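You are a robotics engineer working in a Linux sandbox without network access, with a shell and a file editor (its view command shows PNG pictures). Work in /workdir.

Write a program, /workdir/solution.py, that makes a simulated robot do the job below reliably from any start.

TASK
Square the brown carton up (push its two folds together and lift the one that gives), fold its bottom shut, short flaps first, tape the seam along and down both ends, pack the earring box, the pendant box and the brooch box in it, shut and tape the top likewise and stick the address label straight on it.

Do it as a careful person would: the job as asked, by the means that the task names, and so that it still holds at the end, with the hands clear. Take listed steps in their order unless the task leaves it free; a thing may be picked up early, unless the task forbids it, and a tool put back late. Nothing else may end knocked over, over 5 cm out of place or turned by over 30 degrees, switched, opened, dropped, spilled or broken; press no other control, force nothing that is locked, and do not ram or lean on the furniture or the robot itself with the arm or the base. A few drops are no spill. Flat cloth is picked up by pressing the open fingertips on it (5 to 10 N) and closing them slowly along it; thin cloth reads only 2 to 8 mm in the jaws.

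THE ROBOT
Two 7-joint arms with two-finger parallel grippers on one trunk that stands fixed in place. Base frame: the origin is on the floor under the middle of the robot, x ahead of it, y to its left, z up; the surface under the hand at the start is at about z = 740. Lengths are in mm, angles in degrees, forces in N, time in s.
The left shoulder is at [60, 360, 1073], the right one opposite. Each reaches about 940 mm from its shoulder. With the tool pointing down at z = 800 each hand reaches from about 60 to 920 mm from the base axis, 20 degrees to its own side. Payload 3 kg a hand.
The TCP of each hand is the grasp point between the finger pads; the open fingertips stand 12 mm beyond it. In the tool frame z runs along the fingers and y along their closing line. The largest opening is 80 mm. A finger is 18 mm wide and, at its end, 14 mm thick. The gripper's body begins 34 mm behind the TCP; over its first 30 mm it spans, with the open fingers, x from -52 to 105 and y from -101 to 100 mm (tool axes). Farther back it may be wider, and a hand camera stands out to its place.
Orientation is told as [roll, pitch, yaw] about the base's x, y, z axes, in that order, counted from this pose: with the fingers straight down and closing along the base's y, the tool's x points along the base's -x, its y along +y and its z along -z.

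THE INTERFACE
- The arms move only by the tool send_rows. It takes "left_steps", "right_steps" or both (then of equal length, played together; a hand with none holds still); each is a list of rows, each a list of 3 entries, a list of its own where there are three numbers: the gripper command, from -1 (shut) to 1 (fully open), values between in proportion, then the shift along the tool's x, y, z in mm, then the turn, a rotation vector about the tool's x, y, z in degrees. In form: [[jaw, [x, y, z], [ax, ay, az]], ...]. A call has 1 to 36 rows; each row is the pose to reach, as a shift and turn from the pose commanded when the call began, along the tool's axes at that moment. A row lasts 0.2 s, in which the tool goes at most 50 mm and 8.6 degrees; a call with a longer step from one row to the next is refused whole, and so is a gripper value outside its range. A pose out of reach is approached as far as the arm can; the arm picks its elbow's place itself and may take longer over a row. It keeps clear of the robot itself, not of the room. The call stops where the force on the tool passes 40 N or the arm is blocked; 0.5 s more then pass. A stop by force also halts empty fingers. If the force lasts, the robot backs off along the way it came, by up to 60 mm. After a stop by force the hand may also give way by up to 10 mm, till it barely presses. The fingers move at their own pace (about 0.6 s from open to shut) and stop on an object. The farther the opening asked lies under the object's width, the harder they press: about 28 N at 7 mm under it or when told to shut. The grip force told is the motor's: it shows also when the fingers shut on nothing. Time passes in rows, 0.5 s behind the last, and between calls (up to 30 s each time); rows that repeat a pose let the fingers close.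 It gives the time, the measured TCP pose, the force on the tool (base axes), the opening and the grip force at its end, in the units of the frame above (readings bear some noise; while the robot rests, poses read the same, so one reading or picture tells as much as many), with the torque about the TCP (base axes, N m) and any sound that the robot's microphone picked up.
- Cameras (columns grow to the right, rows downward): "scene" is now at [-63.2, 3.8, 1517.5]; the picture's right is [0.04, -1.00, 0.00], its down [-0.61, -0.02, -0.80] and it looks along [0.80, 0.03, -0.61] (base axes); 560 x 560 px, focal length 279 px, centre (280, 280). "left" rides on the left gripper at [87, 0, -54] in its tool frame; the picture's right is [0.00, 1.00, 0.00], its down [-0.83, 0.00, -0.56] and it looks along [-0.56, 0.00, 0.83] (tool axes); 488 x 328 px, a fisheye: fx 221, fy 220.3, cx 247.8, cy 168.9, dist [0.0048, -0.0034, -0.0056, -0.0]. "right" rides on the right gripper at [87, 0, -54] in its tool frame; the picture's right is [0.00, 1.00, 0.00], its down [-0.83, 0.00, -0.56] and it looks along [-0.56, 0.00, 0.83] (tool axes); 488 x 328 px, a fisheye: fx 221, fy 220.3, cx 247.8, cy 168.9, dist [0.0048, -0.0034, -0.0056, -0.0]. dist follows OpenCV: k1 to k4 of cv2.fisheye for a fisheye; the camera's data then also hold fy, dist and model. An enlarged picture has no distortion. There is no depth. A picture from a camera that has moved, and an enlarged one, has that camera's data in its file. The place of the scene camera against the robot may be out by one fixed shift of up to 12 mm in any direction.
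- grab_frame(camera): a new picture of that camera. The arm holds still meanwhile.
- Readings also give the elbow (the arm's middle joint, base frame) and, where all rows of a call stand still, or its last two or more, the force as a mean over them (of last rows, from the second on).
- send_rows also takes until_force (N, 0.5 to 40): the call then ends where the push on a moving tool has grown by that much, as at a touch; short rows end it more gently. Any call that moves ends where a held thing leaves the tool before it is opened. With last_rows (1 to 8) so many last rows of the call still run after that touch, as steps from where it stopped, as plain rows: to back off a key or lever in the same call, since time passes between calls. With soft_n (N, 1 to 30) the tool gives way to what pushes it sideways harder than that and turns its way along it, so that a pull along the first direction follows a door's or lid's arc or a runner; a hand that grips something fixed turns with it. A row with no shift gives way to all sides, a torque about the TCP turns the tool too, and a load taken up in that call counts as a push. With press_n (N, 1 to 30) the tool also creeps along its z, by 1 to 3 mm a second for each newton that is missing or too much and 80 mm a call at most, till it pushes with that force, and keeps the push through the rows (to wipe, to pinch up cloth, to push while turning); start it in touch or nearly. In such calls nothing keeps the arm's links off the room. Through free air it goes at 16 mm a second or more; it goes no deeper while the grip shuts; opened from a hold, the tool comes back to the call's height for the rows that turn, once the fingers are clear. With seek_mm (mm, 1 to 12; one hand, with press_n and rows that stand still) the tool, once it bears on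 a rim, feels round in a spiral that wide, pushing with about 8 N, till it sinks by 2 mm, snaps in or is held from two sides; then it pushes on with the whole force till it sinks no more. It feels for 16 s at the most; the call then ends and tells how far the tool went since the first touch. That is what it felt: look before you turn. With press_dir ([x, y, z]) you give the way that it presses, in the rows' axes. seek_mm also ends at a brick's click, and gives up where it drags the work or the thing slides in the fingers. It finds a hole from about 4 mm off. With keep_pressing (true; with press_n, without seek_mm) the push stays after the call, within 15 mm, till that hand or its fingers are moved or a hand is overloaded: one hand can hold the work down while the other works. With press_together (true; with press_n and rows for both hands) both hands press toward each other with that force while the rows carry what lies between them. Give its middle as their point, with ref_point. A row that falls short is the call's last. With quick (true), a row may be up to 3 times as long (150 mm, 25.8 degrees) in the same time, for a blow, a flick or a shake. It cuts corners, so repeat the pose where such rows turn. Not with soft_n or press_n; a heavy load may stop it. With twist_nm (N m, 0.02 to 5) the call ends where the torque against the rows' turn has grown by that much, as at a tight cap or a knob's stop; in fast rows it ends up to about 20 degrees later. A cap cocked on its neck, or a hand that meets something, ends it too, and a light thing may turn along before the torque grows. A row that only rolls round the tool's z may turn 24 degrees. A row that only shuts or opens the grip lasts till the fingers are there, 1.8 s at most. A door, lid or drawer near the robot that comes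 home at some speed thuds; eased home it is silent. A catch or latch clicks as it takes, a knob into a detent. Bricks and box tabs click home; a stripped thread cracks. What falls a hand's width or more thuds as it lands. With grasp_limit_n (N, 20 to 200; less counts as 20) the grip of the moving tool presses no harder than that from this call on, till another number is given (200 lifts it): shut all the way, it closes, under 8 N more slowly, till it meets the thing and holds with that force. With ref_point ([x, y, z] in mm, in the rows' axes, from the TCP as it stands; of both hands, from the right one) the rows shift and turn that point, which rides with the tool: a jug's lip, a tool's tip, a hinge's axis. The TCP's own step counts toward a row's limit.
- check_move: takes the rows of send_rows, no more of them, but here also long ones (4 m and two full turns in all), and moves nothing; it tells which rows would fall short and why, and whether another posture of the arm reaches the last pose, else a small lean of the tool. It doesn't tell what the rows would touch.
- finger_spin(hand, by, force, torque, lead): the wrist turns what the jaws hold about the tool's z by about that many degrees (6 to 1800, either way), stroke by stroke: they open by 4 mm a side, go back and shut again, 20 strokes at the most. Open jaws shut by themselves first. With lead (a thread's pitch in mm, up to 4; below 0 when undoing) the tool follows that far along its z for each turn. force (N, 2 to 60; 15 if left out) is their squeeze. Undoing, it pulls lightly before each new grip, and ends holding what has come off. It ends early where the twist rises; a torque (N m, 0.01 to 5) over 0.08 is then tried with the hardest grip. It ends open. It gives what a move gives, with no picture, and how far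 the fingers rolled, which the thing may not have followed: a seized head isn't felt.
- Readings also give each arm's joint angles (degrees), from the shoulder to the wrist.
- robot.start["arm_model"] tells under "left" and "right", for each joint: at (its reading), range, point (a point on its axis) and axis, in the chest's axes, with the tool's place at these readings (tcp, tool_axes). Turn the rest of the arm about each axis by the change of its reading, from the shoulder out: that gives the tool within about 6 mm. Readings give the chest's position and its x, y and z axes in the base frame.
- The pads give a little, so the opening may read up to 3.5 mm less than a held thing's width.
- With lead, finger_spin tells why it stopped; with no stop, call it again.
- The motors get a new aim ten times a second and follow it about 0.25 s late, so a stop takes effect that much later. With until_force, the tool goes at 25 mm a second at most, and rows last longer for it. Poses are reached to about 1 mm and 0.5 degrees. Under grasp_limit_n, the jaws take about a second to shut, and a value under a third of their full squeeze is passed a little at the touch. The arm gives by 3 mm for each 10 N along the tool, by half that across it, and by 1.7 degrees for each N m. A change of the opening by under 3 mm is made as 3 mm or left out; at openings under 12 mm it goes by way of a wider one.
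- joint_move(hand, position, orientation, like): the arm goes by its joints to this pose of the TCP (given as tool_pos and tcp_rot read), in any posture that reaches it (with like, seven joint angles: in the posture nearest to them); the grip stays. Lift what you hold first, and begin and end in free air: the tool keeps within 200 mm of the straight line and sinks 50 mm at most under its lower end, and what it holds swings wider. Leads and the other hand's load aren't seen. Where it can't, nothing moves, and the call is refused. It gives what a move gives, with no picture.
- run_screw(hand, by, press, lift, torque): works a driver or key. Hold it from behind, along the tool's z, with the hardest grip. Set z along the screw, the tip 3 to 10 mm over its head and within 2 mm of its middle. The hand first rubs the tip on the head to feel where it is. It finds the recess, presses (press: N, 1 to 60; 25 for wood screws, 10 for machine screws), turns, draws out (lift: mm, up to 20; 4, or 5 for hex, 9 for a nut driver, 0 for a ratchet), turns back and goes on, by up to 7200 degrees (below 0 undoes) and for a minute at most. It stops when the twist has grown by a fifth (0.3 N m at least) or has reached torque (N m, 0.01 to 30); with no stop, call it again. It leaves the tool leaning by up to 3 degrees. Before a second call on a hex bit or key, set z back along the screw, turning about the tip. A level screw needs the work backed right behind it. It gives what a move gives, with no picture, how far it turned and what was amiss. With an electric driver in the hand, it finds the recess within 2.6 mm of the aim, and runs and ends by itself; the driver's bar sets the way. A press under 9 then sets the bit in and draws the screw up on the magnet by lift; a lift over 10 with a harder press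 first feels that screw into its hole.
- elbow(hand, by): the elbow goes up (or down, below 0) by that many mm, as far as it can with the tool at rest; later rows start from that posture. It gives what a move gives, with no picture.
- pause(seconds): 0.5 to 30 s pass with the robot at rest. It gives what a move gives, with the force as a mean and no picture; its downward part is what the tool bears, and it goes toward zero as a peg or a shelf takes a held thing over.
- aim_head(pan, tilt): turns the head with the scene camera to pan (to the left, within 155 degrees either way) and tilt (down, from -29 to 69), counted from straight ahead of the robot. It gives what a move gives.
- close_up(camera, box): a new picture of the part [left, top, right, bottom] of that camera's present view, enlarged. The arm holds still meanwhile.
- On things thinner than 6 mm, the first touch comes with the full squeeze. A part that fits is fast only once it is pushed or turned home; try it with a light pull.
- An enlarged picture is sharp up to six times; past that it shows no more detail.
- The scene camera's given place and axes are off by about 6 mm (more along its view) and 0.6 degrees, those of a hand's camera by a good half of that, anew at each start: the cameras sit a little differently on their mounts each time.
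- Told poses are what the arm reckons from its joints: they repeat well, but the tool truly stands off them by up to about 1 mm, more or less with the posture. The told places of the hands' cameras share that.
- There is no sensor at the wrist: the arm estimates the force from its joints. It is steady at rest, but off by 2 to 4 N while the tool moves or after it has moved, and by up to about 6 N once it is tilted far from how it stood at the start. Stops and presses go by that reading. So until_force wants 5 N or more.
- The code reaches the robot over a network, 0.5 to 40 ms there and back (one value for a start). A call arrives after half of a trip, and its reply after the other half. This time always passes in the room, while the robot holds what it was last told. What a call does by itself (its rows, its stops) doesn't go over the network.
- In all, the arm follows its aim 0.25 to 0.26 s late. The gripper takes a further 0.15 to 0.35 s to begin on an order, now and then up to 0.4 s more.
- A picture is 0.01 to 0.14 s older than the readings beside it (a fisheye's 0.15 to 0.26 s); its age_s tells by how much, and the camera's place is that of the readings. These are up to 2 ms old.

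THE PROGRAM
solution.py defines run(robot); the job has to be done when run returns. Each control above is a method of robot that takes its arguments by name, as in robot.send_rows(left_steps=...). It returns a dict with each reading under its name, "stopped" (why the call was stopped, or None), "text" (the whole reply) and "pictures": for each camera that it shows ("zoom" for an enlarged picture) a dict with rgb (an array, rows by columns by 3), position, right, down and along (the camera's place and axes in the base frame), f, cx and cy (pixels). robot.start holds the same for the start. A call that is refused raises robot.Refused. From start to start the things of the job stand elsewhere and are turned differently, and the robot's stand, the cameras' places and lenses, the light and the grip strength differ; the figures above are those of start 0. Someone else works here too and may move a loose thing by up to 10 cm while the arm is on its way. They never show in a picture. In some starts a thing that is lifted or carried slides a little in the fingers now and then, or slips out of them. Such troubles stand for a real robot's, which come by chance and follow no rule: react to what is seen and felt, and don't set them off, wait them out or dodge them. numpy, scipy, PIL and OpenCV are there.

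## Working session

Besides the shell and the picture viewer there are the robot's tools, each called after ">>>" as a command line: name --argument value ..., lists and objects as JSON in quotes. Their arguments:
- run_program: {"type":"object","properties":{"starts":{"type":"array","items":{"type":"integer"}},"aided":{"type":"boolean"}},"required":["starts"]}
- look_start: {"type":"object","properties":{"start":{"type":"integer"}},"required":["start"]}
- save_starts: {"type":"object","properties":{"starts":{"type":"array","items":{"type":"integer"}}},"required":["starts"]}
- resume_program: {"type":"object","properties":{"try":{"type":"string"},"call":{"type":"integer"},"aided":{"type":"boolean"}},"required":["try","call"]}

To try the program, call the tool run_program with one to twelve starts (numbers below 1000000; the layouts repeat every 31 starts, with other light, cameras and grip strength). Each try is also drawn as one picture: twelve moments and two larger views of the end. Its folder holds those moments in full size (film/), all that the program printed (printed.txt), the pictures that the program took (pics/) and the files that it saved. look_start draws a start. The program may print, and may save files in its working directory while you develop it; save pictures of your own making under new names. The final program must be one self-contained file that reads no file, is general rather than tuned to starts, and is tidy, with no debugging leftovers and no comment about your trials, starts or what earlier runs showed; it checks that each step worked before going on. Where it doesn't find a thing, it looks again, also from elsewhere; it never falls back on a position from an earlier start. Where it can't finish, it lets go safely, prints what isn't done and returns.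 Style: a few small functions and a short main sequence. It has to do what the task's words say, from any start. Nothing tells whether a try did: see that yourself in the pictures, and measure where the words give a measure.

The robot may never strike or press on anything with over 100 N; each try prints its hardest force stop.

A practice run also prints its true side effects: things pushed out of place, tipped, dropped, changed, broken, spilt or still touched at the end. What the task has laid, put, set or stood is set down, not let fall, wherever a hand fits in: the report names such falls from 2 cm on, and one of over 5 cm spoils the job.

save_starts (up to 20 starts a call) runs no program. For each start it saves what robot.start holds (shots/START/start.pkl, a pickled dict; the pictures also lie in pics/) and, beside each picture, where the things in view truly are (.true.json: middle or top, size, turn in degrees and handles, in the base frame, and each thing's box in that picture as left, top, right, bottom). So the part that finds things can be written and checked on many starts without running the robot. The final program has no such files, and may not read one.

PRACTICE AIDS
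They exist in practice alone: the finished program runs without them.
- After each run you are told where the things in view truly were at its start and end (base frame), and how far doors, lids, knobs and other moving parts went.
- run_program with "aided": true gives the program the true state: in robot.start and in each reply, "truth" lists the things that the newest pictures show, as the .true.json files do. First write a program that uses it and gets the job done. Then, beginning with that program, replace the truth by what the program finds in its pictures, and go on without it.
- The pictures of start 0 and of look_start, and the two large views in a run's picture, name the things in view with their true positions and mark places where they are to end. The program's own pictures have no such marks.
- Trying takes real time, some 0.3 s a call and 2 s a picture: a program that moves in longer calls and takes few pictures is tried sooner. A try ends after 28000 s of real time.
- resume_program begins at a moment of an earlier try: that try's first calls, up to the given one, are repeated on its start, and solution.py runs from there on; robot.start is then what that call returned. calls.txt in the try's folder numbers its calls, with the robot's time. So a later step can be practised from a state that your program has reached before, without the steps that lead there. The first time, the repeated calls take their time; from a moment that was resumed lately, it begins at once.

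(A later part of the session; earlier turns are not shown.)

```bash
cd /workdir && cat dev/p2_do.py
```

```text
# ---------------------------------------------------------------- squaring

def drag_flat(arms, flat, goal, spots):
    """Slides the flat carton, towards the robot first, under the fingertips of each hand at its spot along it."""
    def pressing(at, hand, up=0):
        height, lean = (16.5, 10) if hand == LEFT else (19.5, 0)
        return Pose(at.O + at.X * spots[hand] + UP * (height + up), axes(leaning(at.X, lean), at.X), 60)
    arms.travel({hand: pressing(flat, hand, 20) for hand in spots}, 900)
    arms.move({hand: pressing(flat, hand) for hand in spots}, 4)
    nearer = flat._replace(O=vec(goal.O[0], *flat.O[1:]))
    arms.move({hand: [pressing(nearer, hand), pressing(goal, hand)] for hand in spots}, 10, 2)
    arms.move({hand: pressing(goal, hand, 20) for hand in spots}, 5)


def raise_fold(arms, flat):
    """Pushes the two folds together and lifts the right one, which gives."""
    O, X, Y = flat

    def hands(angle, push):
        lean = np.clip(angle - 20, 0, 42)
        R = axes(leaning(X, lean), X)
        left = O + X * (push - HALF_LENGTH) + UP * (1.5 + lean * .155) - R @ vec(9, 0, 12)
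        right = (O + X * (HALF_LENGTH + 9 - push + 2 * HALF_WIDTH * cos(angle) + CARD * sin(angle))
                 + UP * (14 + 2 * HALF_WIDTH * max(0, sin(angle) - .035)))
        return Pose(left, R, 80), Pose(right, axes(-UP, X), 80)
    left, right = hands(0, -8)
    arms.travel({LEFT: shifted(left, UP * 30), RIGHT: shifted(right, UP * 30)}, 900)
    arms.move({LEFT: left, RIGHT: right}, 10)
    arms.move(both([hands(0, 13)] * 3), 4)
    arms.move(both(hands(a, np.interp(a, [8, 20, 40, 80], [13, 7, 3, 2])) for a in range(4, 77, 4)), 6)
    arms.move({RIGHT: [hands(a, -1)[1] for a in range(68, 19, -8)]}, 10)
    arms.move({RIGHT: shifted(arms.aim[RIGHT], X * 15 + UP * 10), LEFT: shifted(arms.aim[LEFT], UP * 15 - X * 8)}, 10)


def break_creases(arms, flat, rest):
    """Bends the walls past square, so that they spring back less."""
    O, X, Y = flat

    def stop(angle, push=2):
        lean = np.clip(angle - 22, 20, 58)
        R = axes(leaning(X, lean), X)
        height = 2 + max(18 * sin(lean), 61 * sin(lean) - 46 * cos(lean) + 5)
        wall = ((height - CARD) * cos(angle) - CARD) / sin(angle) - HALF_LENGTH
        return Pose(O + X * (wall + push) + UP * height - R @ vec(9, 0, 12), R, 80)

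    def straddle(angle, press):
        """A fingertip on either side of the fold; they part as it opens, or it would wedge itself in."""
        lean, seat, jaw = min(50, 90 - angle / 2), max(angle, 45), np.interp(angle, [35, 86], [16, 36])
        fold = O + X * HALF_LENGTH + UP * CARD + (X * cos(angle) + UP * sin(angle)) * (2 * HALF_WIDTH - press)
        lower = fold + UP * (CARD - jaw * sin(lean)) + X * (CARD + (CARD - jaw * sin(lean)) * cos(seat)) / sin(seat)
        fingers = leaning(-X, lean)
        return Pose(lower + (UP * sin(lean) - X * cos(lean)) * jaw / 2 - fingers * 12, axes(fingers, -Y), jaw)
    grip = straddle(rest, 0)
    arms.travel({RIGHT: shifted(grip, X * 25 + UP * 50), LEFT: shifted(stop(rest), UP * 20 - X * 8)}, 0)
    arms.move({RIGHT: [shifted(grip, X * 20), grip], LEFT: stop(rest, 0)}, 10)
    arms.move(both((stop(a, 4), straddle(a, np.interp(a, [30, 80], [1, 3]))) for a in range(30, 81, 10)), 8, 4)
    arms.move({LEFT: stop(86), RIGHT: straddle(86, 4)}, 4)
    press = 4
    for _ in range(3):      # the table's friction takes over from the left hand
        press += np.clip((24 - arms.force(RIGHT)[2]) / 3, -3, 4)
        arms.move({RIGHT: straddle(86, press)}, 3)
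    arms.shift(LEFT, (UP - X) * 30, 10)
    arms.shift(LEFT, UP * 130 - X * 150, 35)
    for a in (95, 105, 115, 125, 135):
        arms.move({RIGHT: straddle(a, np.interp(a, [95, 135], [press, 2]))}, 8, 4)
    arms.move({RIGHT: [straddle(a, -2) for a in range(125, 74, -10)]}, 10, 4)
    arms.shift(RIGHT, (X + UP * .7) * 45, 10)


def both(pairs):
    """Pairs of left and right poses as ways for the two hands."""
    return dict(zip((LEFT, RIGHT), zip(*pairs)))


def palms(left, right, across, slant=0):
    """Level hands whose fingertips touch two points from either side; across runs from left to right."""
    towards_robot = np.cross(across, UP)
    turns = [axes(way * cos(slant) - towards_robot * sin(slant), towards_robot) for way in (across, -across)]
    return [Pose(point - R @ vec(9 * (slant > 0), 0, 12), R, 16) for point, R in zip((left, right), turns)]


def roll_over(arms, across, middle, lift, goal):
    """Lifts what the hands squeeze, turns its near side up and sets its middle down at goal."""
    held = arms.aim[LEFT], arms.aim[RIGHT]

    def carried(angle, at, gap=0):
        Q = turn(across, -angle)
        return [Pose(at + Q @ (p - middle - R[:, 2] * gap), Q @ R, jaw) for p, R, jaw in held]
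    top, over = middle + UP * lift, vec(goal[0], goal[1], middle[2] + lift)
    arms.move(both([carried(0, top)] + [carried(90 * k, top + (over - top) * k) for k in np.arange(1, 19) / 18]), 12)
    arms.move(both([carried(90, goal + UP * 8)]), 12)
    arms.move(both([carried(90, goal), carried(90, goal, 12)]), 3)
    arms.move(both([carried(90, goal, 40)]), 12)


def stand_up(arms, flat, rest, goal):
    """Squeezes the lying sleeve square and stands it on its top flaps."""
    O, X, Y = flat

    def squeeze(angle, push):
        wall, out = X * cos(angle) + UP * sin(angle), X * sin(angle) - UP * cos(angle)
        left = O + UP * CARD - X * (HALF_LENGTH - push) + wall * 97 - out * CARD - UP * 21.5
        right = O + UP * CARD + X * (HALF_LENGTH - push) + wall * 143 + out * CARD - UP * 21.5
        return palms(left + UP * 43, right, X)
    left, right = squeeze(rest, -35)
    arms.travel({LEFT: left, RIGHT: right}, 930)
    arms.move(both([squeeze(rest, -5)]), 15)
    arms.move(both([squeeze(rest, 1)] + [squeeze(a, 2) for a in np.linspace(rest, 90, 5)[1:]] + [squeeze(90, 8)]), 4)
    roll_over(arms, X, O + UP * (CARD + HALF_WIDTH), 85, vec(*goal, RIM_BOTTOM_UP - HALF_HEIGHT + 1))


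def flip(arms, carton):
    """Turns the carton from bottom up to upright, in two quarter turns by its long walls."""
    O, X, Y = carton
    end, wall = HALF_LENGTH + CARD, HALF_WIDTH + CARD
    middle = vec(O[0], O[1], RIM_BOTTOM_UP - HALF_HEIGHT)
    on_end = vec(O[0] + 35, O[1], TABLE + end)
    upright = vec(O[0], O[1], RIM_UPRIGHT - HALF_HEIGHT)
    for start, grip, lift, goal in ((middle, middle, 65, on_end), (on_end, on_end - X * 30 + UP * 10, 40, upright)):
        def squeeze(push):
            return palms(grip + Y * (wall - push), grip - Y * (wall - push), -Y, 20)
        arms.travel(dict(zip((LEFT, RIGHT), squeeze(-35))), 900)
        arms.move(both([squeeze(-5)]), 15)
        arms.move(both([squeeze(7)]), 3)
        roll_over(arms, -Y, start, lift, goal + UP * .5)


# ------------------------------------------------------------------- flaps

def folding(crease, inwards, camera, angle, radius, lean, jaw, finger=1):
    """The pose in which the leading (1) or trailing (-1) fingertip holds a flap at an angle from upright."""
    fingers = leaning(inwards, lean)
    closing = inwards * cos(lean) + UP * sin(lean)
    outer = UP * sin(angle) - inwards * cos(angle)
    tip = crease + radius * (inwards * sin(angle) + UP * cos(angle)) + outer * (CARD + 6.75 * abs(closing @ outer))
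    return Pose(tip - closing * finger * (jaw / 2 + 6.75) - fingers * 12, axes(fingers, camera), jaw)


def fold_short_flaps(arms, carton, furthest=174):
    """Both at once, far past level, from where they spring back to level. The seam lies across the table."""
    O, X, Y = carton

    def hands(angle):
        return [folding(O + end * HALF_LENGTH - UP * 3.9, -end, -Y, angle, 38, min(45, (190 - angle) * .7), 64)
                for end in (-X, X)]
    left, right = hands(-25)
    arms.travel({LEFT: shifted(left, UP * 40 - X * 45), RIGHT: shifted(right, UP * 40 + X * 45)}, O[2] + 110)
    arms.move(both([(left, right)]), 20)
    arms.move(both(hands(a) for a in [*range(0, 161, 10), furthest, furthest]), 5, 4)
    arms.move(both(hands(a) for a in range(150, 69, -20)), 6, 4)
    arms.move({LEFT: shifted(arms.aim[LEFT], UP * 80 - X * 50), RIGHT: shifted(arms.aim[RIGHT], UP * 80 + X * 50)})


def spread_long_flaps(arms, carton):
    """Bends both long flaps outwards, to let a hand in. The seam points ahead."""
    O, X, Y = carton

    def hands(angle):
        return [folding(O + side * (HALF_WIDTH + CARD), side, -X, angle, 56, -35, 56, -1) for side in (Y, -Y)]
    left, right = hands(-8)
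    arms.travel({LEFT: shifted(left, UP * 45), RIGHT: shifted(right, UP * 45)}, O[2] + 130)
    arms.move(both([(left, right)]), 12)
    arms.move(both(hands(a) for a in range(0, 101, 10)), 6)
    arms.move({hand: shifted(arms.aim[hand], UP * 110) for hand in SIDE}, 12)


def fold_long_flaps(arms, carton, spread):
    """Both at once, to level; they spring back half way. The seam points ahead."""
    O, X, Y = carton

    def hands(angle):
        return [folding(O + side * HALF_WIDTH + X * 15, -side, -X, angle, 45, 48, 70) for side in (Y, -Y)]
    left, right = hands(-spread - 22)
    arms.travel({LEFT: shifted(left, (UP + Y) * 45), RIGHT: shifted(right, (UP - Y) * 45)}, O[2] + 110)
    arms.move(both([(left, right)]), 15)
    arms.move(both(hands(a) for a in [*np.arange(-spread, 91, 10), 98]), 6)
    arms.move(both(hands(a) for a in (75, 55, 35)), 10)
    arms.move({LEFT: shifted(arms.aim[LEFT], (UP + Y) * 45), RIGHT: shifted(arms.aim[RIGHT], (UP - Y) * 45)})


def swivel(arms, carton, flaps, goal):
    """Pinches the flap that is to face left and slides the carton to goal."""
    sides = [-carton.Y, carton.X, carton.Y, -carton.X]
    across = int(abs(goal.X[1]) > .7)
    n = max((across, across + 2), key=lambda n: sides[n] @ heading(135))
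    along = -leaning(sides[n], .65 * flaps[n])
    crease = carton.O + sides[n] * ((HALF_WIDTH, HALF_LENGTH)[across] + CARD / 2) - UP * 3.9 * across
    pinch = Pose(crease + along * 66, axes(-along, np.cross(sides[n], UP)), 72)
    arms.travel({LEFT: shifted(pinch, along * 45)}, carton.O[2] + 120)
    arms.move({LEFT: pinch}, 12)
    check(1 < arms.grip(LEFT, 0) < 6, 'the flap is not between the fingers')
    angle, way = wrap(bearing(-goal.X if across else goal.Y) - bearing(sides[n])), []
    for k in np.arange(1, 25) / 24:
        Q, middle = turn(UP, angle * k), carton.O + (goal.O - carton.O) * k
        way.append(Pose(middle + Q @ (pinch.p - carton.O) + UP * min(1, 12 * (1 - k)), Q @ pinch.R, 0))
    arms.move({LEFT: way}, 10)
    arms.grip(LEFT, pinch.jaw)
    arms.shift(LEFT, Q @ along * 45)


# ---------------------------------------------------- taking, putting down

def take(arms, hand, pose, jaw, width, beside=0):
    """Goes down beside a pose, then to it, and shuts the fingers to jaw on a thing of that width."""
    arms.move({hand: shifted(pose, beside + UP * 35)}, 20)
    arms.move({hand: [shifted(pose, beside), pose]}, 5, until_force=10)
    check(abs(arms.grip(hand, jaw) - width) < 4 and arms.holding[hand], 'the fingers hold nothing of the right width')
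    arms.source[hand] = pose
    arms.shift(hand, UP * 15, 8)


def put_down(arms, hand, pose, height):
    shut = pose._replace(jaw=arms.aim[hand].jaw)
    arms.move({hand: arms.route(hand, shifted(shut, UP * 25), height)}, 25)
    arms.attempt({hand: shifted(shut, UP * .5)}, 5, until_force=10)
    arms.grip(hand, pose.jaw)
    arms.shift(hand, UP * 70)


# ------------------------------------------------------------------ taping

def on_gun(gun, back=0):
    return Pose(gun.O - gun.X * back, axes(leaning(gun.X, GUN_TILT), -gun.X), 44)


def slide_gun(arms, gun, by):
    """Draws the lying gun nearer, or pushes it back, by the end of its handle."""
    take(arms, RIGHT, on_gun(gun, 100), 0, 22)
    put_down(arms, RIGHT, on_gun(gun, 100 + by), 0)


def holding_gun(roller, handle, side):
    """The right hand's pose for the place of the gun's roller, the way of its handle and the side of its roll."""
    fingers = np.cross(handle, side) * cos(GUN_TILT - 1) - handle * sin(GUN_TILT - 1)
    return Pose(roller + handle * 169 + side * 36, axes(fingers, handle), 0)


def gun_at(carton, x, z, tilt, y=0):
    """With the roller x along the seam and z over the shut flaps."""
    O, X, Y = carton
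    handle = UP * cos(tilt) - X * sin(tilt)
    return holding_gun(O + X * x + Y * y + UP * (z + 2), handle, np.cross(Y, handle))


def bring_gun(arms, carton):
    """Takes the gun behind the carton, low and with its weight over the roller: if it fell, it would fall flat."""
    O, X, Y = carton

    def low(x, y, yaw, rise, lean=20):
        Q = np.c_[X, Y, UP] @ turn(UP, yaw) @ turn(EY, rise) @ turn(UP, lean)
        return holding_gun(vec(*O[:2], TABLE + 50) + X * x + Y * y, -Q[:, 0], Q[:, 1])
    arms.move({RIGHT: [low(160, -385, -45, 22), low(120, -370, -60, 55), low(150, -260, -80, 68), low(145, -130, -90, 80, 5)]})
    arms.move({RIGHT: gun_at(carton, 134, -41, -1)}, 30)


def hold_long_flaps(arms, carton):
    """The left fingers get astride both long flaps and press them down."""
    O, X, Y = carton

    def astride(angle, press=0):
        return Pose(O - X * 80 + UP * (12 + CARD + 60 * cos(angle) - press), axes(-UP, -X),
                    min(80, 2 * (HALF_WIDTH - 60 * sin(angle) + CARD * cos(angle))))
    arms.travel({LEFT: astride(30, -25)}, O[2] + 110)
    arms.move({LEFT: [astride(a) for a in range(30, 91, 4)] + [astride(90, 10)]}, 5)
    check(arms.force(LEFT)[2] < 26, 'the long flaps do not go down')


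def tape_seam(arms, carton):
    """Up the far end, along the seam and down the near end, while the left hand holds the flaps down."""
    O, X, Y = carton

    def gun(*at):
        return gun_at(carton, *at)
    arms.move({RIGHT: gun(113, -40, -1)}, 4)
    arms.move({RIGHT: gun(104, 2, -1)}, 4)
    arms.move({RIGHT: [gun(107, 22, -1), gun(102, 22, 1), gun(98, 14, 3), gun(90, 11, 3), gun(40, 11, 3)]}, 4, 3)
    check(arms.width(RIGHT) < 25, 'the roller is caught at the far edge')
    arms.shift(LEFT, UP * 30, 6)
    arms.shift(LEFT, Y * 170 + UP * 20, 35)
    arms.move({RIGHT: [gun(10, 10, 12), gun(-100, 10, 12), gun(-105, 9, 35)]}, 6, 5)
    R = axes(leaning(-Y, 30), Y)
    hold = Pose(O + X * 30 + Y * 45 + UP * 2 - R @ vec(-9, 0, 12), R, 80)
    arms.move({LEFT: [shifted(hold, UP * 50), shifted(hold, UP * 8)]}, 20)
    arms.move({LEFT: shifted(hold, -UP * 6)}, 4)
    arms.move({RIGHT: [gun(-112, 10, 45), gun(-120, 9, 55), gun(-127, 3, 62), gun(-129, -5, 66), gun(-127, -11, 72)]}, 4, 3)
    arms.move({RIGHT: gun(-121, -11, 74)}, 4, 3)
    arms.move({RIGHT: gun(-118, -35, 74)}, 4, 3)
    arms.move({RIGHT: [gun(-118, -35, 60), gun(-112, -35, 38)]}, 4, 3)
    arms.move({RIGHT: gun(-150, -37, 38)}, 4)
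    arms.move({RIGHT: gun(-150, 0, 15, -150), LEFT: shifted(hold, UP * 50)}, 15)


# --------------------------------------------------------------- labelling

def pinching(tip, along, slope, jaw):
    """Fingers one above the other that point along a level way and slope down to tip."""
    fingers = leaning(along, 90 - slope)
    return Pose(tip - fingers * 12, axes(fingers, np.cross(UP, along)), jaw)


def take_label(arms, label):
    """Pinches the end that overhangs the feeder and peels the label off."""
    tip = label.O - label.X * 42

    def at(back, up, jaw):
        return pinching(tip - label.X * back + UP * up, label.X, 42, jaw)
    arms.travel({LEFT: at(40, 50, 34)}, 960)
    arms.move({LEFT: [at(30, 8, 34), at(0, 2, 34)]}, 8)
    arms.attempt({LEFT: [at(0, 2 + k, 34 - 4.25 * k) for k in range(1, 9)]})     # it may come off with a jerk
    arms.grip(LEFT, 0)
    arms.move({LEFT: [at(2, 30, 0), at(12, 55, 0), at(35, 100, 0)]}, 5)


def lay_label(arms, carton):
    """Sets the label's free end on the left flap and lays the rest down, while the right hand holds the carton."""
    O, X, Y = carton
    end = O + UP * 2 + X * 57 + Y * 33

    def at(rise, slope, above=0, jaw=0):
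        return pinching(end + (UP * sin(rise) - X * cos(rise)) * 98 + UP * above, X, slope, jaw)
    hold = Pose(O + X * 70 - Y * 45 + UP * 4 - leaning(Y, 30) * 12, axes(leaning(Y, 30), X), 0)
    arms.travel({LEFT: at(42, 30, 25), RIGHT: shifted(hold, UP * 15)}, 1000)
    arms.move({RIGHT: shifted(hold, -UP * 6)}, 4)
    arms.move({LEFT: [at(42, 30), at(30, 30), at(18, 38), at(9, 45)]}, 5, 3)
    arms.holding[LEFT] = False
    arms.move({LEFT: at(9, 45, 5, 14)}, 1)
    arms.shift(LEFT, -X * 40, 3)
    arms.move({hand: shifted(arms.aim[hand], UP * 60) for hand in SIDE}, 10)


def dab_label(arms, label):
    """Presses the label on all over with the right fingertips."""
    def at(x, up, jaw):
        return Pose(label.O + label.X * x + UP * (12 + up), axes(-UP, -label.X), jaw)
    arms.travel({RIGHT: at(46, 15, 0)}, 950)
    for jaw, way in ((0, 1), (22, -1), (44, 1)):
        arms.grip(RIGHT, jaw)
        arms.move({RIGHT: [at(x * way, up, jaw) for x in np.linspace(46, -46, 6) for up in (6, -5, -5, -5, 6)]}, 8)
    arms.shift(RIGHT, UP * 50)
```

```bash
cd /workdir && cat dev/p1_see.py
```

```text
# ------------------------------------------------------------------ shapes

def block(centre, half, R=np.eye(3)):
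    """A cuboid as one array: its three axes, its middle and its half sizes."""
    return np.vstack([np.transpose(R), centre, half])


def moved(blocks, R, to):
    blocks = np.array(blocks)
    blocks[:, :4] = blocks[:, :4] @ R.T
    blocks[:, 3] += to
    return blocks


def within(blocks, points):
    """Each point in the axes of each block."""
    return np.einsum('bij,pbj->pbi', blocks[:, :3], points[:, None] - blocks[:, 3])


def distance(blocks, points):
    """From each point to each block, below 0 inside."""
    beyond = np.abs(within(blocks, points)) - blocks[:, 4]
    return np.linalg.norm(np.maximum(beyond, 0), axis=2) + np.minimum(beyond.max(axis=2), 0)


def hidden(blocks, points, eye):
    """Whether a block stands between each point and the eye."""
    start = within(blocks, points)
    way = within(blocks, eye[None]) - start + 1e-9
    ends = (np.multiply.outer([-1, 1], blocks[:, 4] - .2)[:, None] - start) / way
    enter, leave = ends.min(axis=0).max(axis=2), ends.max(axis=0).min(axis=2)
    return ((enter < leave) & (leave > 0) & (enter < 1)).any(axis=1)


def edge_samples(blocks, step):
    """Points on the free edges: the block's number, then in its axes the place, the edge's way and two faces."""
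    samples, eye = [], np.eye(3)
    for n, half in enumerate(blocks[:, 4]):
        for k in np.flatnonzero(half > 10):
            spots = np.linspace(-1, 1, max(3, int(2 * half[k] / step))) * (1 - 4 / half[k])
            samples += [[[n] * 3, np.roll([t, a, b], k) * half, eye[k], eye[k - 2] * a, eye[k - 1] * b]
                        for a, b, t in product((-1, 1), (-1, 1), spots)]
    samples = np.array(samples)
    return samples[(distance(blocks, on_blocks(blocks, samples)[0]) < .8).sum(axis=1) == 1]


def on_blocks(blocks, samples):
    """The samples' places, ways and faces in the base frame."""
    own = blocks[samples[:, 0, 0].astype(int)]
    points, *ways = np.einsum('pki,pij->kpj', samples[:, 1:], own[:, :3])
    return points + own[:, 3], *ways


def sleeve(angle, upper, lower):
    """Walls and flaps of the carton about its middle, the seam along x and the flaps' angles from open."""
    side = heading(angle) * 2 * HALF_WIDTH
    corners = [vec(-HALF_LENGTH, -HALF_WIDTH, 0), vec(HALF_LENGTH, -HALF_WIDTH, 0)]
    corners += [corners[1] + side, corners[0] + side, corners[0]]
    blocks = []
    for n, (p, q) in enumerate(zip(corners, corners[1:])):
        along, half = unit(q - p), np.linalg.norm(q - p) / 2
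        out, height = np.cross(along, UP), HALF_HEIGHT - 3.9 * (n % 2)
        middle = (p + q + out * CARD) / 2
        blocks.append(block(middle, (half, CARD / 2, height), np.c_[along, out, UP]))
        for end, fold in ((UP, upper[n]), (-UP, lower)):
            way = end * cos(fold) - out * sin(fold)
            blocks.append(block(middle + end * height + way * FLAP / 2, (half - SLOT, CARD / 2, FLAP / 2),
                                np.c_[along, np.cross(way, along), way]))
    return blocks


def lying_shape(x, y, yaw, angle=2):
    O, X, Y = place(x, y, yaw)
    return moved(sleeve(angle, [0] * 4, 0), np.c_[X, UP, -Y], O + UP * (HALF_WIDTH + CARD))


def standing_shape(rim, x, y, yaw, skew, *flaps):
    """With how far it is out of square, and the angles of its four upper flaps unless they are shut."""
    blocks = sleeve(90 - skew, flaps or [90] * 4, 0 if rim == RIM_BOTTOM_UP else 90)
    return moved(blocks, turn(UP, yaw), vec(x, y, rim - HALF_HEIGHT) - heading(yaw) * HALF_WIDTH * sin(skew))


def carton_shape(carton, angles):
    (x, y, z), yaw = carton.O, bearing(carton.X)
    return lying_shape(x, y, yaw, *angles) if z == TABLE else standing_shape(z, x, y, yaw, 0, *angles)


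def cuboid_shape(size, top, x, y, yaw):
    return block(vec(x, y, top - size[2] / 2), np.divide(size, 2), turn(UP, yaw))[None]


def box_form(name):
    """The box's shape as a function of its x, y and yaw."""
    return partial(cuboid_shape, BOXES[name], TABLE + BOXES[name][2])


def hand_shape(pose):
    fingers = [block((0, s * (pose.jaw / 2 + half), z), (9, half, length))
               for s in (-1, 1) for half, z, length in ((7, -2, 14), (12, -25, 9))]
    body = [block((0, 0, -49), (22, 101, 15)), block((0, 0, -82), (31, 101, 18)),
            block((-41, 0, -61), (11, 25, 19)), block((62, 0, -66), (43, 14, 18)), block((0, 0, -180), (48, 48, 80))]
    return moved(fingers + body, pose.R, pose.p)


# ----------------------------------------------------------------- cameras

class View:
    """A picture, with the error of its camera's mount (mm and degrees, in the mount's axes)."""

    def __init__(self, picture, error, hand=None):
        self.picture, self.error, self.maps = picture, error, {}
        self.eye = vec(*picture['position'])
        self.mount = hand.R if hand else np.eye(3)
        self.screen = hand_shape(hand)[:5] + np.outer([0, 0, 0, 0, 1], [2, 2, 2]) if hand else None
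        self.rgb = picture['rgb'].astype(np.float32)
        tone = cv2.GaussianBlur(np.log(self.rgb + 20), (0, 0), .9)
        self.slopes = [cv2.Sobel(tone, cv2.CV_32F, 1 - k, k) / 8 for k in (0, 1)]

    def project(self, points, error=None):
        error, pic = self.error if error is None else error, self.picture
        twist = Rotation.from_rotvec(self.mount @ error[3:], degrees=True).as_matrix()
        seen = (points - self.eye - self.mount @ error[:3]) @ twist @ np.c_[pic['right'], pic['down'], pic['along']]
        off = np.hypot(seen[..., 0], seen[..., 1]) + 1e-9
        if pic.get('model') == 'fisheye':
            angle = np.arctan2(off, seen[..., 2])
            radius = angle * np.polyval([*pic['dist'][::-1], 1], np.minimum(angle, 1.4) ** 2)
        else:
            radius = off / np.maximum(seen[..., 2], 1)
        return (seen[..., :2] * (radius / off)[..., None] * [pic['f'], pic.get('fy', pic['f'])]
                + [pic['cx'] - .5, pic['cy'] - .5])

    def read(self, image, pixels):
        pixels = pixels.astype(np.float32)
        return cv2.remap(image, pixels[..., 0], pixels[..., 1], cv2.INTER_LINEAR)

    def visible(self, blocks, samples):
        """The samples in view, their pixels, their normals, and 1 or -1 where those lead onto or off a lit top."""
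        points, ways, one, other = on_blocks(blocks, samples)
        pixels = self.project(points)
        inside = ((pixels > 4) & (pixels < np.subtract(self.rgb.shape[1::-1], 5))).all(axis=1)
        inside &= ~hidden(blocks if self.screen is None else np.vstack([blocks, self.screen]), points, self.eye)
        normals = (self.project(points + ways) - pixels)[:, ::-1] * [1, -1]
        normals /= np.linalg.norm(normals, axis=1, keepdims=True) + 1e-9
        inwards = -other * (one[:, 2:] > .8) - one * (other[:, 2:] > .8)
        lit = np.sign(((self.project(points + inwards) - pixels) * normals).sum(axis=1))
        return samples[inside], pixels[inside], normals[inside], lit[inside]

    def scale(self, point):
        """Pixels to a mm at that point."""
        return self.picture['f'] / np.linalg.norm(point - self.eye)

    def colours(self, points):
        return self.read(self.rgb, self.project(points))

    def plan(self, z, corner, size):
        """The picture as seen from above on the plane z, a pixel to a mm, rows along x."""
        return self.colours(np.dstack([*np.indices(size), np.zeros(size)]) + vec(*corner, z))

    def edge_strength(self, pixels, normals, lit):
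        """From 0 to 1: how clear an edge with each normal is at that row of pixels."""
        dx, dy = (self.read(slope, pixels) for slope in self.slopes)
        nx, ny = normals.T[:, :, None, None]
        across, along = dx * nx + dy * ny, dx * ny - dy * nx
        clear = np.maximum(np.linalg.norm(across, axis=2) - np.linalg.norm(along, axis=2), 0)
        clear *= across.sum(axis=2) * lit[:, None] >= 0
        return clear / (clear + .05)

    def edge_maps(self, blur):
        """Edge strengths for normals 15 degrees apart, widened by blur pixels."""
        if blur not in self.maps:
            pixels = np.dstack(np.indices(self.rgb.shape[:2])[::-1])
            maps = (self.edge_strength(pixels, heading(a)[None, :2], vec(1)) for a in range(0, 360, 15))
            self.maps[blur] = np.array([cv2.GaussianBlur(cv2.dilate(m, np.ones((blur,) * 2)), (0, 0), blur / 3)
                                        for m in maps])
        return self.maps[blur]

    def search(self, shape, pose, reach, index=2, changes=(0,)):
        """The pose that meets most edges, up to reach mm away and with one of its numbers changed."""
        step = np.clip(reach / 10, 2, 6)
        grid = np.array([(x, y, 0) for x, y in product(np.arange(-reach, reach + 1, step), repeat=2)])
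        maps, best = self.edge_maps(int(step * self.scale(vec(*pose[:2], TABLE)) / 2) * 2 + 1), (-np.inf, pose)
        for change in changes:
            tried = pose + np.eye(len(pose))[index] * change
            blocks = shape(*tried)
            samples, _, normals, lit = self.visible(blocks, edge_samples(blocks, 14))
            pixels = self.project(on_blocks(blocks, samples)[0] + grid[:, None]).round().astype(int)
            u, v = np.clip(pixels, 0, np.subtract(self.rgb.shape[1::-1], 1)).transpose(2, 0, 1)
            way = np.round(bearing(normals.T) / 15).astype(int) % 24
            strength = np.maximum(maps[way, v, u] * (lit >= 0), maps[way - 12, v, u] * (lit <= 0))
            score = (strength - .3) @ (1 + abs(lit))
            if score.max() > best[0]:
                best = score.max(), np.r_[tried[:2] + grid[score.argmax(), :2], tried[2:]]
        return best[1]

    def match(self, blocks, reach):
        """Pairs each visible edge sample with the likeliest edge of the picture within reach mm."""
        samples, pixels, normals, lit = self.visible(blocks, edge_samples(blocks, 7))
        if not len(samples):
            return Match(samples, pixels, normals, lit, lit, lit)
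        span = max(2., reach * self.scale(blocks[0, 3]))
        offsets = np.arange(-span, span + .1, .25)
        line = pixels[:, None] + normals[:, None] * offsets[:, None]
        tangents = (normals[:, ::-1] * [1, -1])[:, None]
        strength = np.mean([self.edge_strength(line + tangents * k, normals, lit) for k in (-2, 0, 2)], axis=0)
        strength = cv2.GaussianBlur(strength, (7, 1), 0)
        peaks = np.zeros_like(strength)
        peaks[:, 1:-1] = strength[:, 1:-1] * (strength[:, 1:-1] >= np.maximum(strength[:, :-2], strength[:, 2:]))
        pick = np.arange(len(samples)), (peaks * np.exp(-(offsets / span) ** 2)).argmax(axis=1)
        off = offsets[pick[1]] / span
        return Match(samples, line[pick], normals, peaks[pick] * (1 + abs(lit)) / np.sqrt(1 + (2.5 * off) ** 2),
                     (peaks[pick] > .25) & (abs(off) < .7), lit != 0)


def refine(shape, pose, views, errors=(), tops=1):
    """Fits a shape's pose, and the given camera errors, to the views' edges.

    Also gives the share of edges that are met, in which those of lit tops count tops times.
    """
    n, first = len(pose), np.concatenate([pose, *errors])
    usual = np.r_[pose, np.zeros(6 * len(errors))]
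    spread = np.r_[[20, 20, 10], [6] * (n - 3), [6, 6, 6, .4, .4, .4] * len(errors)]

    def unpack(values):
        for k, error in enumerate(errors):
            error[:] = values[n + 6 * k:n + 6 * k + 6]
        return shape(*values[:n])

    def misses(values):
        blocks = unpack(values)
        return np.concatenate([(values - usual) / spread] + [
            ((view.project(on_blocks(blocks, m.samples)[0]) - m.pixels) * m.normals).sum(axis=1) * m.weight / 2
            for view, m in zip(views, matches)])
    values = first
    for reach in (8, 8, 6, 4, 3, 2, 2):
        matches = [view.match(unpack(values), reach) for view in views]
        values = least_squares(misses, values, x_scale=spread, max_nfev=3).x
    unpack(values)
    met, worth = np.hstack([(m.met, np.where(m.lit, tops, 1)) for m in matches])
    return values[:n], met @ worth / max(worth.sum(), 20 * tops)


def tint(rgb):
    """Red over green and green over blue, which shade does not change."""
    return -np.diff(np.log(rgb + 2), axis=-1)


def peaks(image, count, least):
    """The highest places of an image, at least 30 pixels apart."""
    image, least = image.copy(), max(least, image.max() / 3)
    for _ in range(count):
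        peak = np.unravel_index(image.argmax(), image.shape)
        if image[peak] > least:
            yield np.array(peak, float)
        cv2.circle(image, (int(peak[1]), int(peak[0])), 30, -9, -1)


# ------------------------------------------------------------------ seeing

class Eyes:
    """Finds things with the three cameras. The arms are parked when a search begins."""

    def __init__(self, arms):
        self.arms, self.robot = arms, arms.robot
        self.errors = {camera: np.zeros(6) for camera in ('scene', LEFT, RIGHT)}
        self.wide = View(self.robot.start['pictures']['scene'], self.errors['scene'])
        self.table = None
        self.feeder = np.empty((0, 5, 3))

    def head(self, point, radius):
        half = radius * self.wide.scale(point)
        middle = np.clip(self.wide.project(point), half, len(self.wide.rgb) - half - 1)
        box = np.r_[middle - half, middle + half].round().astype(int).tolist()
        return View(self.robot.close_up(camera='scene', box=box)['pictures']['zoom'], self.errors['scene'])

    def hand(self, hand):
        self.arms.now.update(self.robot.pause(seconds=.5))
        picture = self.robot.grab_frame(camera=hand)['pictures'][hand]
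        return View(picture, self.errors[hand], self.arms.measured(hand, self.arms.width(hand)))

    def looks(self, point, radius):
        """Views of a place: from the head, then from a free hand above it."""
        yield self.head(point, radius)
        hand = LEFT if point[1] > -100 or self.arms.holding[RIGHT] else RIGHT
        for x, y in ((540, 30), (620, 150)):
            if not self.arms.holding[hand]:
                self.arms.travel({hand: Pose(vec(x, point[1] + SIDE[hand] * y, 1060), DOWN, 80)}, 1040)
                view = self.hand(hand)
                self.arms.park(hand)
                yield view

    def calibrate(self, flat):
        """Finds the errors of the cameras' mounts from several views of the flat carton."""
        x, y, _ = flat.O + flat.X * 75
        stations = {RIGHT: [(x - 60, y, 970, 180, 0), (x, y - 80, 970, -90, 0), (x - 30, y + 60, 930, 110, 0)],
                    LEFT: [(x - 130, max(y + 130, -90), 990, 180, 15), (x - 60, max(y + 200, -70), 970, 100, 20)]}
        views = []
        for hand, stops in stations.items():
            for *p, camera, lean in stops:
                self.arms.travel({hand: Pose(vec(*p), axes(leaning(-EY, lean), heading(camera)), 80)}, 970)
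                views.append(self.hand(hand))
            self.arms.park(hand)
        views.append(self.head(vec(x, y, TABLE), 270))
        for error in self.errors.values():
            error[:] = 0
        seen = [view.search(lying_shape, vec(*flat.O[:2], bearing(flat.X)), 40, 2, (-2, 0, 2)) for view in views]
        pose = np.median(seen[:-1], axis=0)
        self.errors['scene'][:2] = pose[:2] - seen[-1][:2]
        pose, share = refine(lying_shape, pose, views, self.errors.values())
        return share > .75 and np.ptp(seen[:-1], axis=0).max() < 25

    def lying(self, guess, last):
        """The carton on its front wall and the angle of its short walls, which was last."""
        for view in self.looks(guess.O + guess.X * 60 + UP * 40, 330):
            for reach, turns, angles in ((20, range(-4, 5, 2), range(2, 100, 3)), (150, range(-39, 40, 3), last)):
                pose = view.search(lying_shape, vec(*guess.O[:2], bearing(guess.X), 0), 20, 3, angles)
                pose = view.search(lying_shape, pose, reach, 2, turns)
                pose, share = refine(lying_shape, view.search(lying_shape, pose, 6, 3, range(-4, 5)), [view])
                if share > .6:
                    return place(*pose[:3]), pose[3:]
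        raise Failed('the lying carton is not to be seen')

    def standing(self, guess, flaps):
        """The standing carton and the angles of its upper flaps, which are expected near flaps."""
        shape = partial(standing_shape, guess.O[2])
        for view in self.looks(guess.O - UP * 40, 230):
            for reach, turns, swing in ((20, range(-6, 7, 2), 20), (120, range(-90, 91, 4), 90)):
                pose = view.search(shape, vec(*guess.O[:2], bearing(guess.X), 0, *flaps), reach, 2, turns)
                for k in range(4, len(pose)):
                    pose = view.search(shape, pose, 0, k, [a for a in range(-swing, swing + 1, 5) if pose[k] + a < 105])
                fits = [refine(shape, view.search(shape, pose, 10, 2, [change]), [view]) for change in (-3, 0, 3)]
                pose, share = max(fits, key=lambda fit: fit[1])
                if share > .55:
                    return place(*pose[:3], guess.O[2]), pose[4:]
        raise Failed('the standing carton is not to be seen')

    def taped(self, carton):
        """Whether tape covers the whole seam and goes at least 30 mm down the near end."""
        O, X, Y = carton
        view = self.head(O - UP * 40, 230)

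        def covered(start, way, distances):
            line = start + UP * 2 + np.outer(distances, way)
            redness = tint(view.colours(line + np.multiply.outer([-60, -9, 9, 60], Y)[:, None])).sum(axis=2)
            return np.mean(redness[1:3].min(axis=0) - redness[[0, 3]].mean(axis=0) > .3) > .9
        return covered(O, X, range(-100, 101, 5)) and covered(O - X * (HALF_LENGTH + CARD), -UP, range(10, 34, 2))

    def find_table(self):
        """The near and the left edge of the table."""
        plan = self.head(vec(680, 150, TABLE), 400).plan(TABLE, (470, -50), (450, 570))
        tone = np.log(cv2.GaussianBlur(plan, (0, 0), 1.5) + 20)
        front = 4 + int(np.quantile((tone[8:200, :220] - tone[:192, :220]).mean(axis=2), .25, axis=1).argmax())
        steps = np.quantile(np.linalg.norm(tone[front:, 208:] - tone[front:, 200:-8], axis=2), .15, axis=0)
        self.table = Table(470 + front, 154 + int(np.argmax(steps > steps.max() / 2)))

    def paleness(self, view, top, corner):
        """The table from above at that height, 1 where something is lighter and less brown than the wood."""
        size = 450, self.table.left + 262
        wood = view.plan(TABLE, corner + (20, 280), (320, size[1] - 280)).reshape(-1, 3)
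        wood = np.median(wood[wood.any(axis=1)], axis=0)
        plan = cv2.GaussianBlur(view.plan(top, corner, size), (0, 0), 1.5)
        pale = (plan[..., 1] > 1.15 * wood[1]) & (tint(plan).sum(axis=2) < tint(wood).sum() - .15)
        pale[:, -1] = False
        return cv2.morphologyEx(pale.astype(np.float32), cv2.MORPH_TOPHAT, np.ones((1, 150)))   # drops the wide placard

    def pale_things(self, view, shapes, top, side, turns):
        """The x, y and yaw of named shapes, about side mm wide, told apart by how their edges fit the pale patches."""
        corner, fits, found = vec(self.table.front, -280), [], {}
        pale = self.paleness(view, top, corner)
        inner, outer = (cv2.blur(pale, (k, k), borderType=cv2.BORDER_CONSTANT)[:360] for k in (side * 2 // 3, side * 3))
        for peak, (name, shape) in product(peaks(inner - outer, 7, .2), shapes.items()):
            pose, share = refine(shape, view.search(shape, vec(*corner + peak, 0), 20, 2, turns), [view], tops=3)
            if top == FEEDER_TOP or not hidden(self.feeder, vec(*pose[:2], top)[None], view.eye)[0]:
                colour = view.read(inner, (pose[:2] - corner)[None, None, ::-1])[0, 0]
                fits.append((share * min(1, 2 * colour), name, pose))
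        for share, name, pose in sorted(fits, key=lambda fit: -fit[0]):
            if share > .7 and name not in found and all(np.hypot(*(pose - at)[:2]) > 42 for at in found.values()):
                found[name] = pose
        return found

    def boxes(self, names):
        """The x, y and yaw of each named box on the table."""
        shapes, found = {name: box_form(name) for name in names}, {}
        for view in self.looks(vec(720, 100, TABLE), 360):
            found = {**self.pale_things(view, shapes, TABLE + 30, 52, range(0, 180, 6)), **found}
            if len(found) == len(names):
                return {name: found[name] for name in names}
        raise Failed('not to be seen: ' + ', '.join(name for name in names if name not in found))

    def box_below(self, hand, name, guess):
        """A box as the hand that is about to take it sees it."""
        view, shape = self.hand(hand), box_form(name)
        pose, share = refine(shape, view.search(shape, guess, 12, 2, range(-8, 9, 2)), [view], tops=3)
        check(share > .66, f'the {name} is no longer where it was')
        return pose

    def label(self):
        """The label on its feeder, X pointing away from the end that overhangs."""
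        shapes = {'label': partial(cuboid_shape, LABEL, FEEDER_TOP)}
        for view in self.looks(vec(820, 120, FEEDER_TOP), 280):
            for pose in self.pale_things(view, shapes, FEEDER_TOP, 90, range(-48, 49, 4)).values():
                self.feeder = feeder_shape(place(*pose, FEEDER_TOP))
                return place(*pose, FEEDER_TOP)
        raise Failed('the label is not to be seen')

    def label_on(self, carton):
        """The label on the carton's left flap, or None."""
        middle = carton.O + carton.Y * 35 + UP * 2
        view, shape = self.head(middle, 150), partial(cuboid_shape, LABEL, middle[2])
        pose = view.search(shape, vec(*middle[:2], bearing(carton.X)), 40, 2, range(-30, 31, 2))
        pose, share = refine(shape, pose, [view])
        return place(*pose, middle[2]) if share > .75 else None

    def gun_below(self):
        """From the right hand: where to take the lying tape gun, X pointing to its roller, or None."""
        view, corner, parts = self.hand(RIGHT), vec(480, -800), {}
        for part, z in (('handle', 785), ('hub', 798)):
            r, g, b = view.plan(z, corner, (540, 650)).transpose(2, 0, 1)
            red = ((r > 1.7 * g) & (r - g > 3 * abs(g - b)) & (r > 50)).astype(np.uint8)
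            count, numbers = cv2.connectedComponents(cv2.morphologyEx(red, cv2.MORPH_OPEN, np.ones((5, 5))))
            for blob in sorted((np.argwhere(numbers == k) + corner for k in range(1, count)), key=len):
                if len(blob) > 600:
                    spread, ways = np.linalg.eigh(np.cov(blob.T))
                    if (spread[1] > 5 * spread[0]) == (part == 'handle'):
                        parts[part] = vec(*blob.mean(axis=0), 0), vec(*ways[:, 1], 0)
        if len(parts) < 2:
            return None
        (middle, along), (hub, _) = parts['handle'], parts['hub']
        along *= np.sign((hub - middle) @ along)
        ahead, aside = (hub - middle) @ along, np.cross(along, hub - middle)[2]
        if not (90 < ahead < 150 and 10 < aside < 40):      # as it would be with the gun upside down
            return None
        return Place(middle + along * (ahead - 60) + UP * 769, along, np.cross(UP, along))

    def gun(self):
        """The tape gun; the right hand ends above it."""
        for x, y in ((680, -550), (640, -450), (640, -650), (760, -500), (760, -380)):
            self.arms.travel({RIGHT: Pose(vec(x, y, 1020), DOWN, 52)}, 1020)
            gun = self.gun_below()
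            for _ in range(4 if gun else 0):
                self.arms.move({RIGHT: Pose(vec(min(gun.O[0] + 20, 760), gun.O[1], 970), axes(-UP, -gun.X), 52)})
                last, gun = gun, self.gun_below()
                if not gun:
                    break
                if np.linalg.norm(gun.O - last.O) < 15:
                    return gun
        raise Failed('the tape gun is not to be seen')
```

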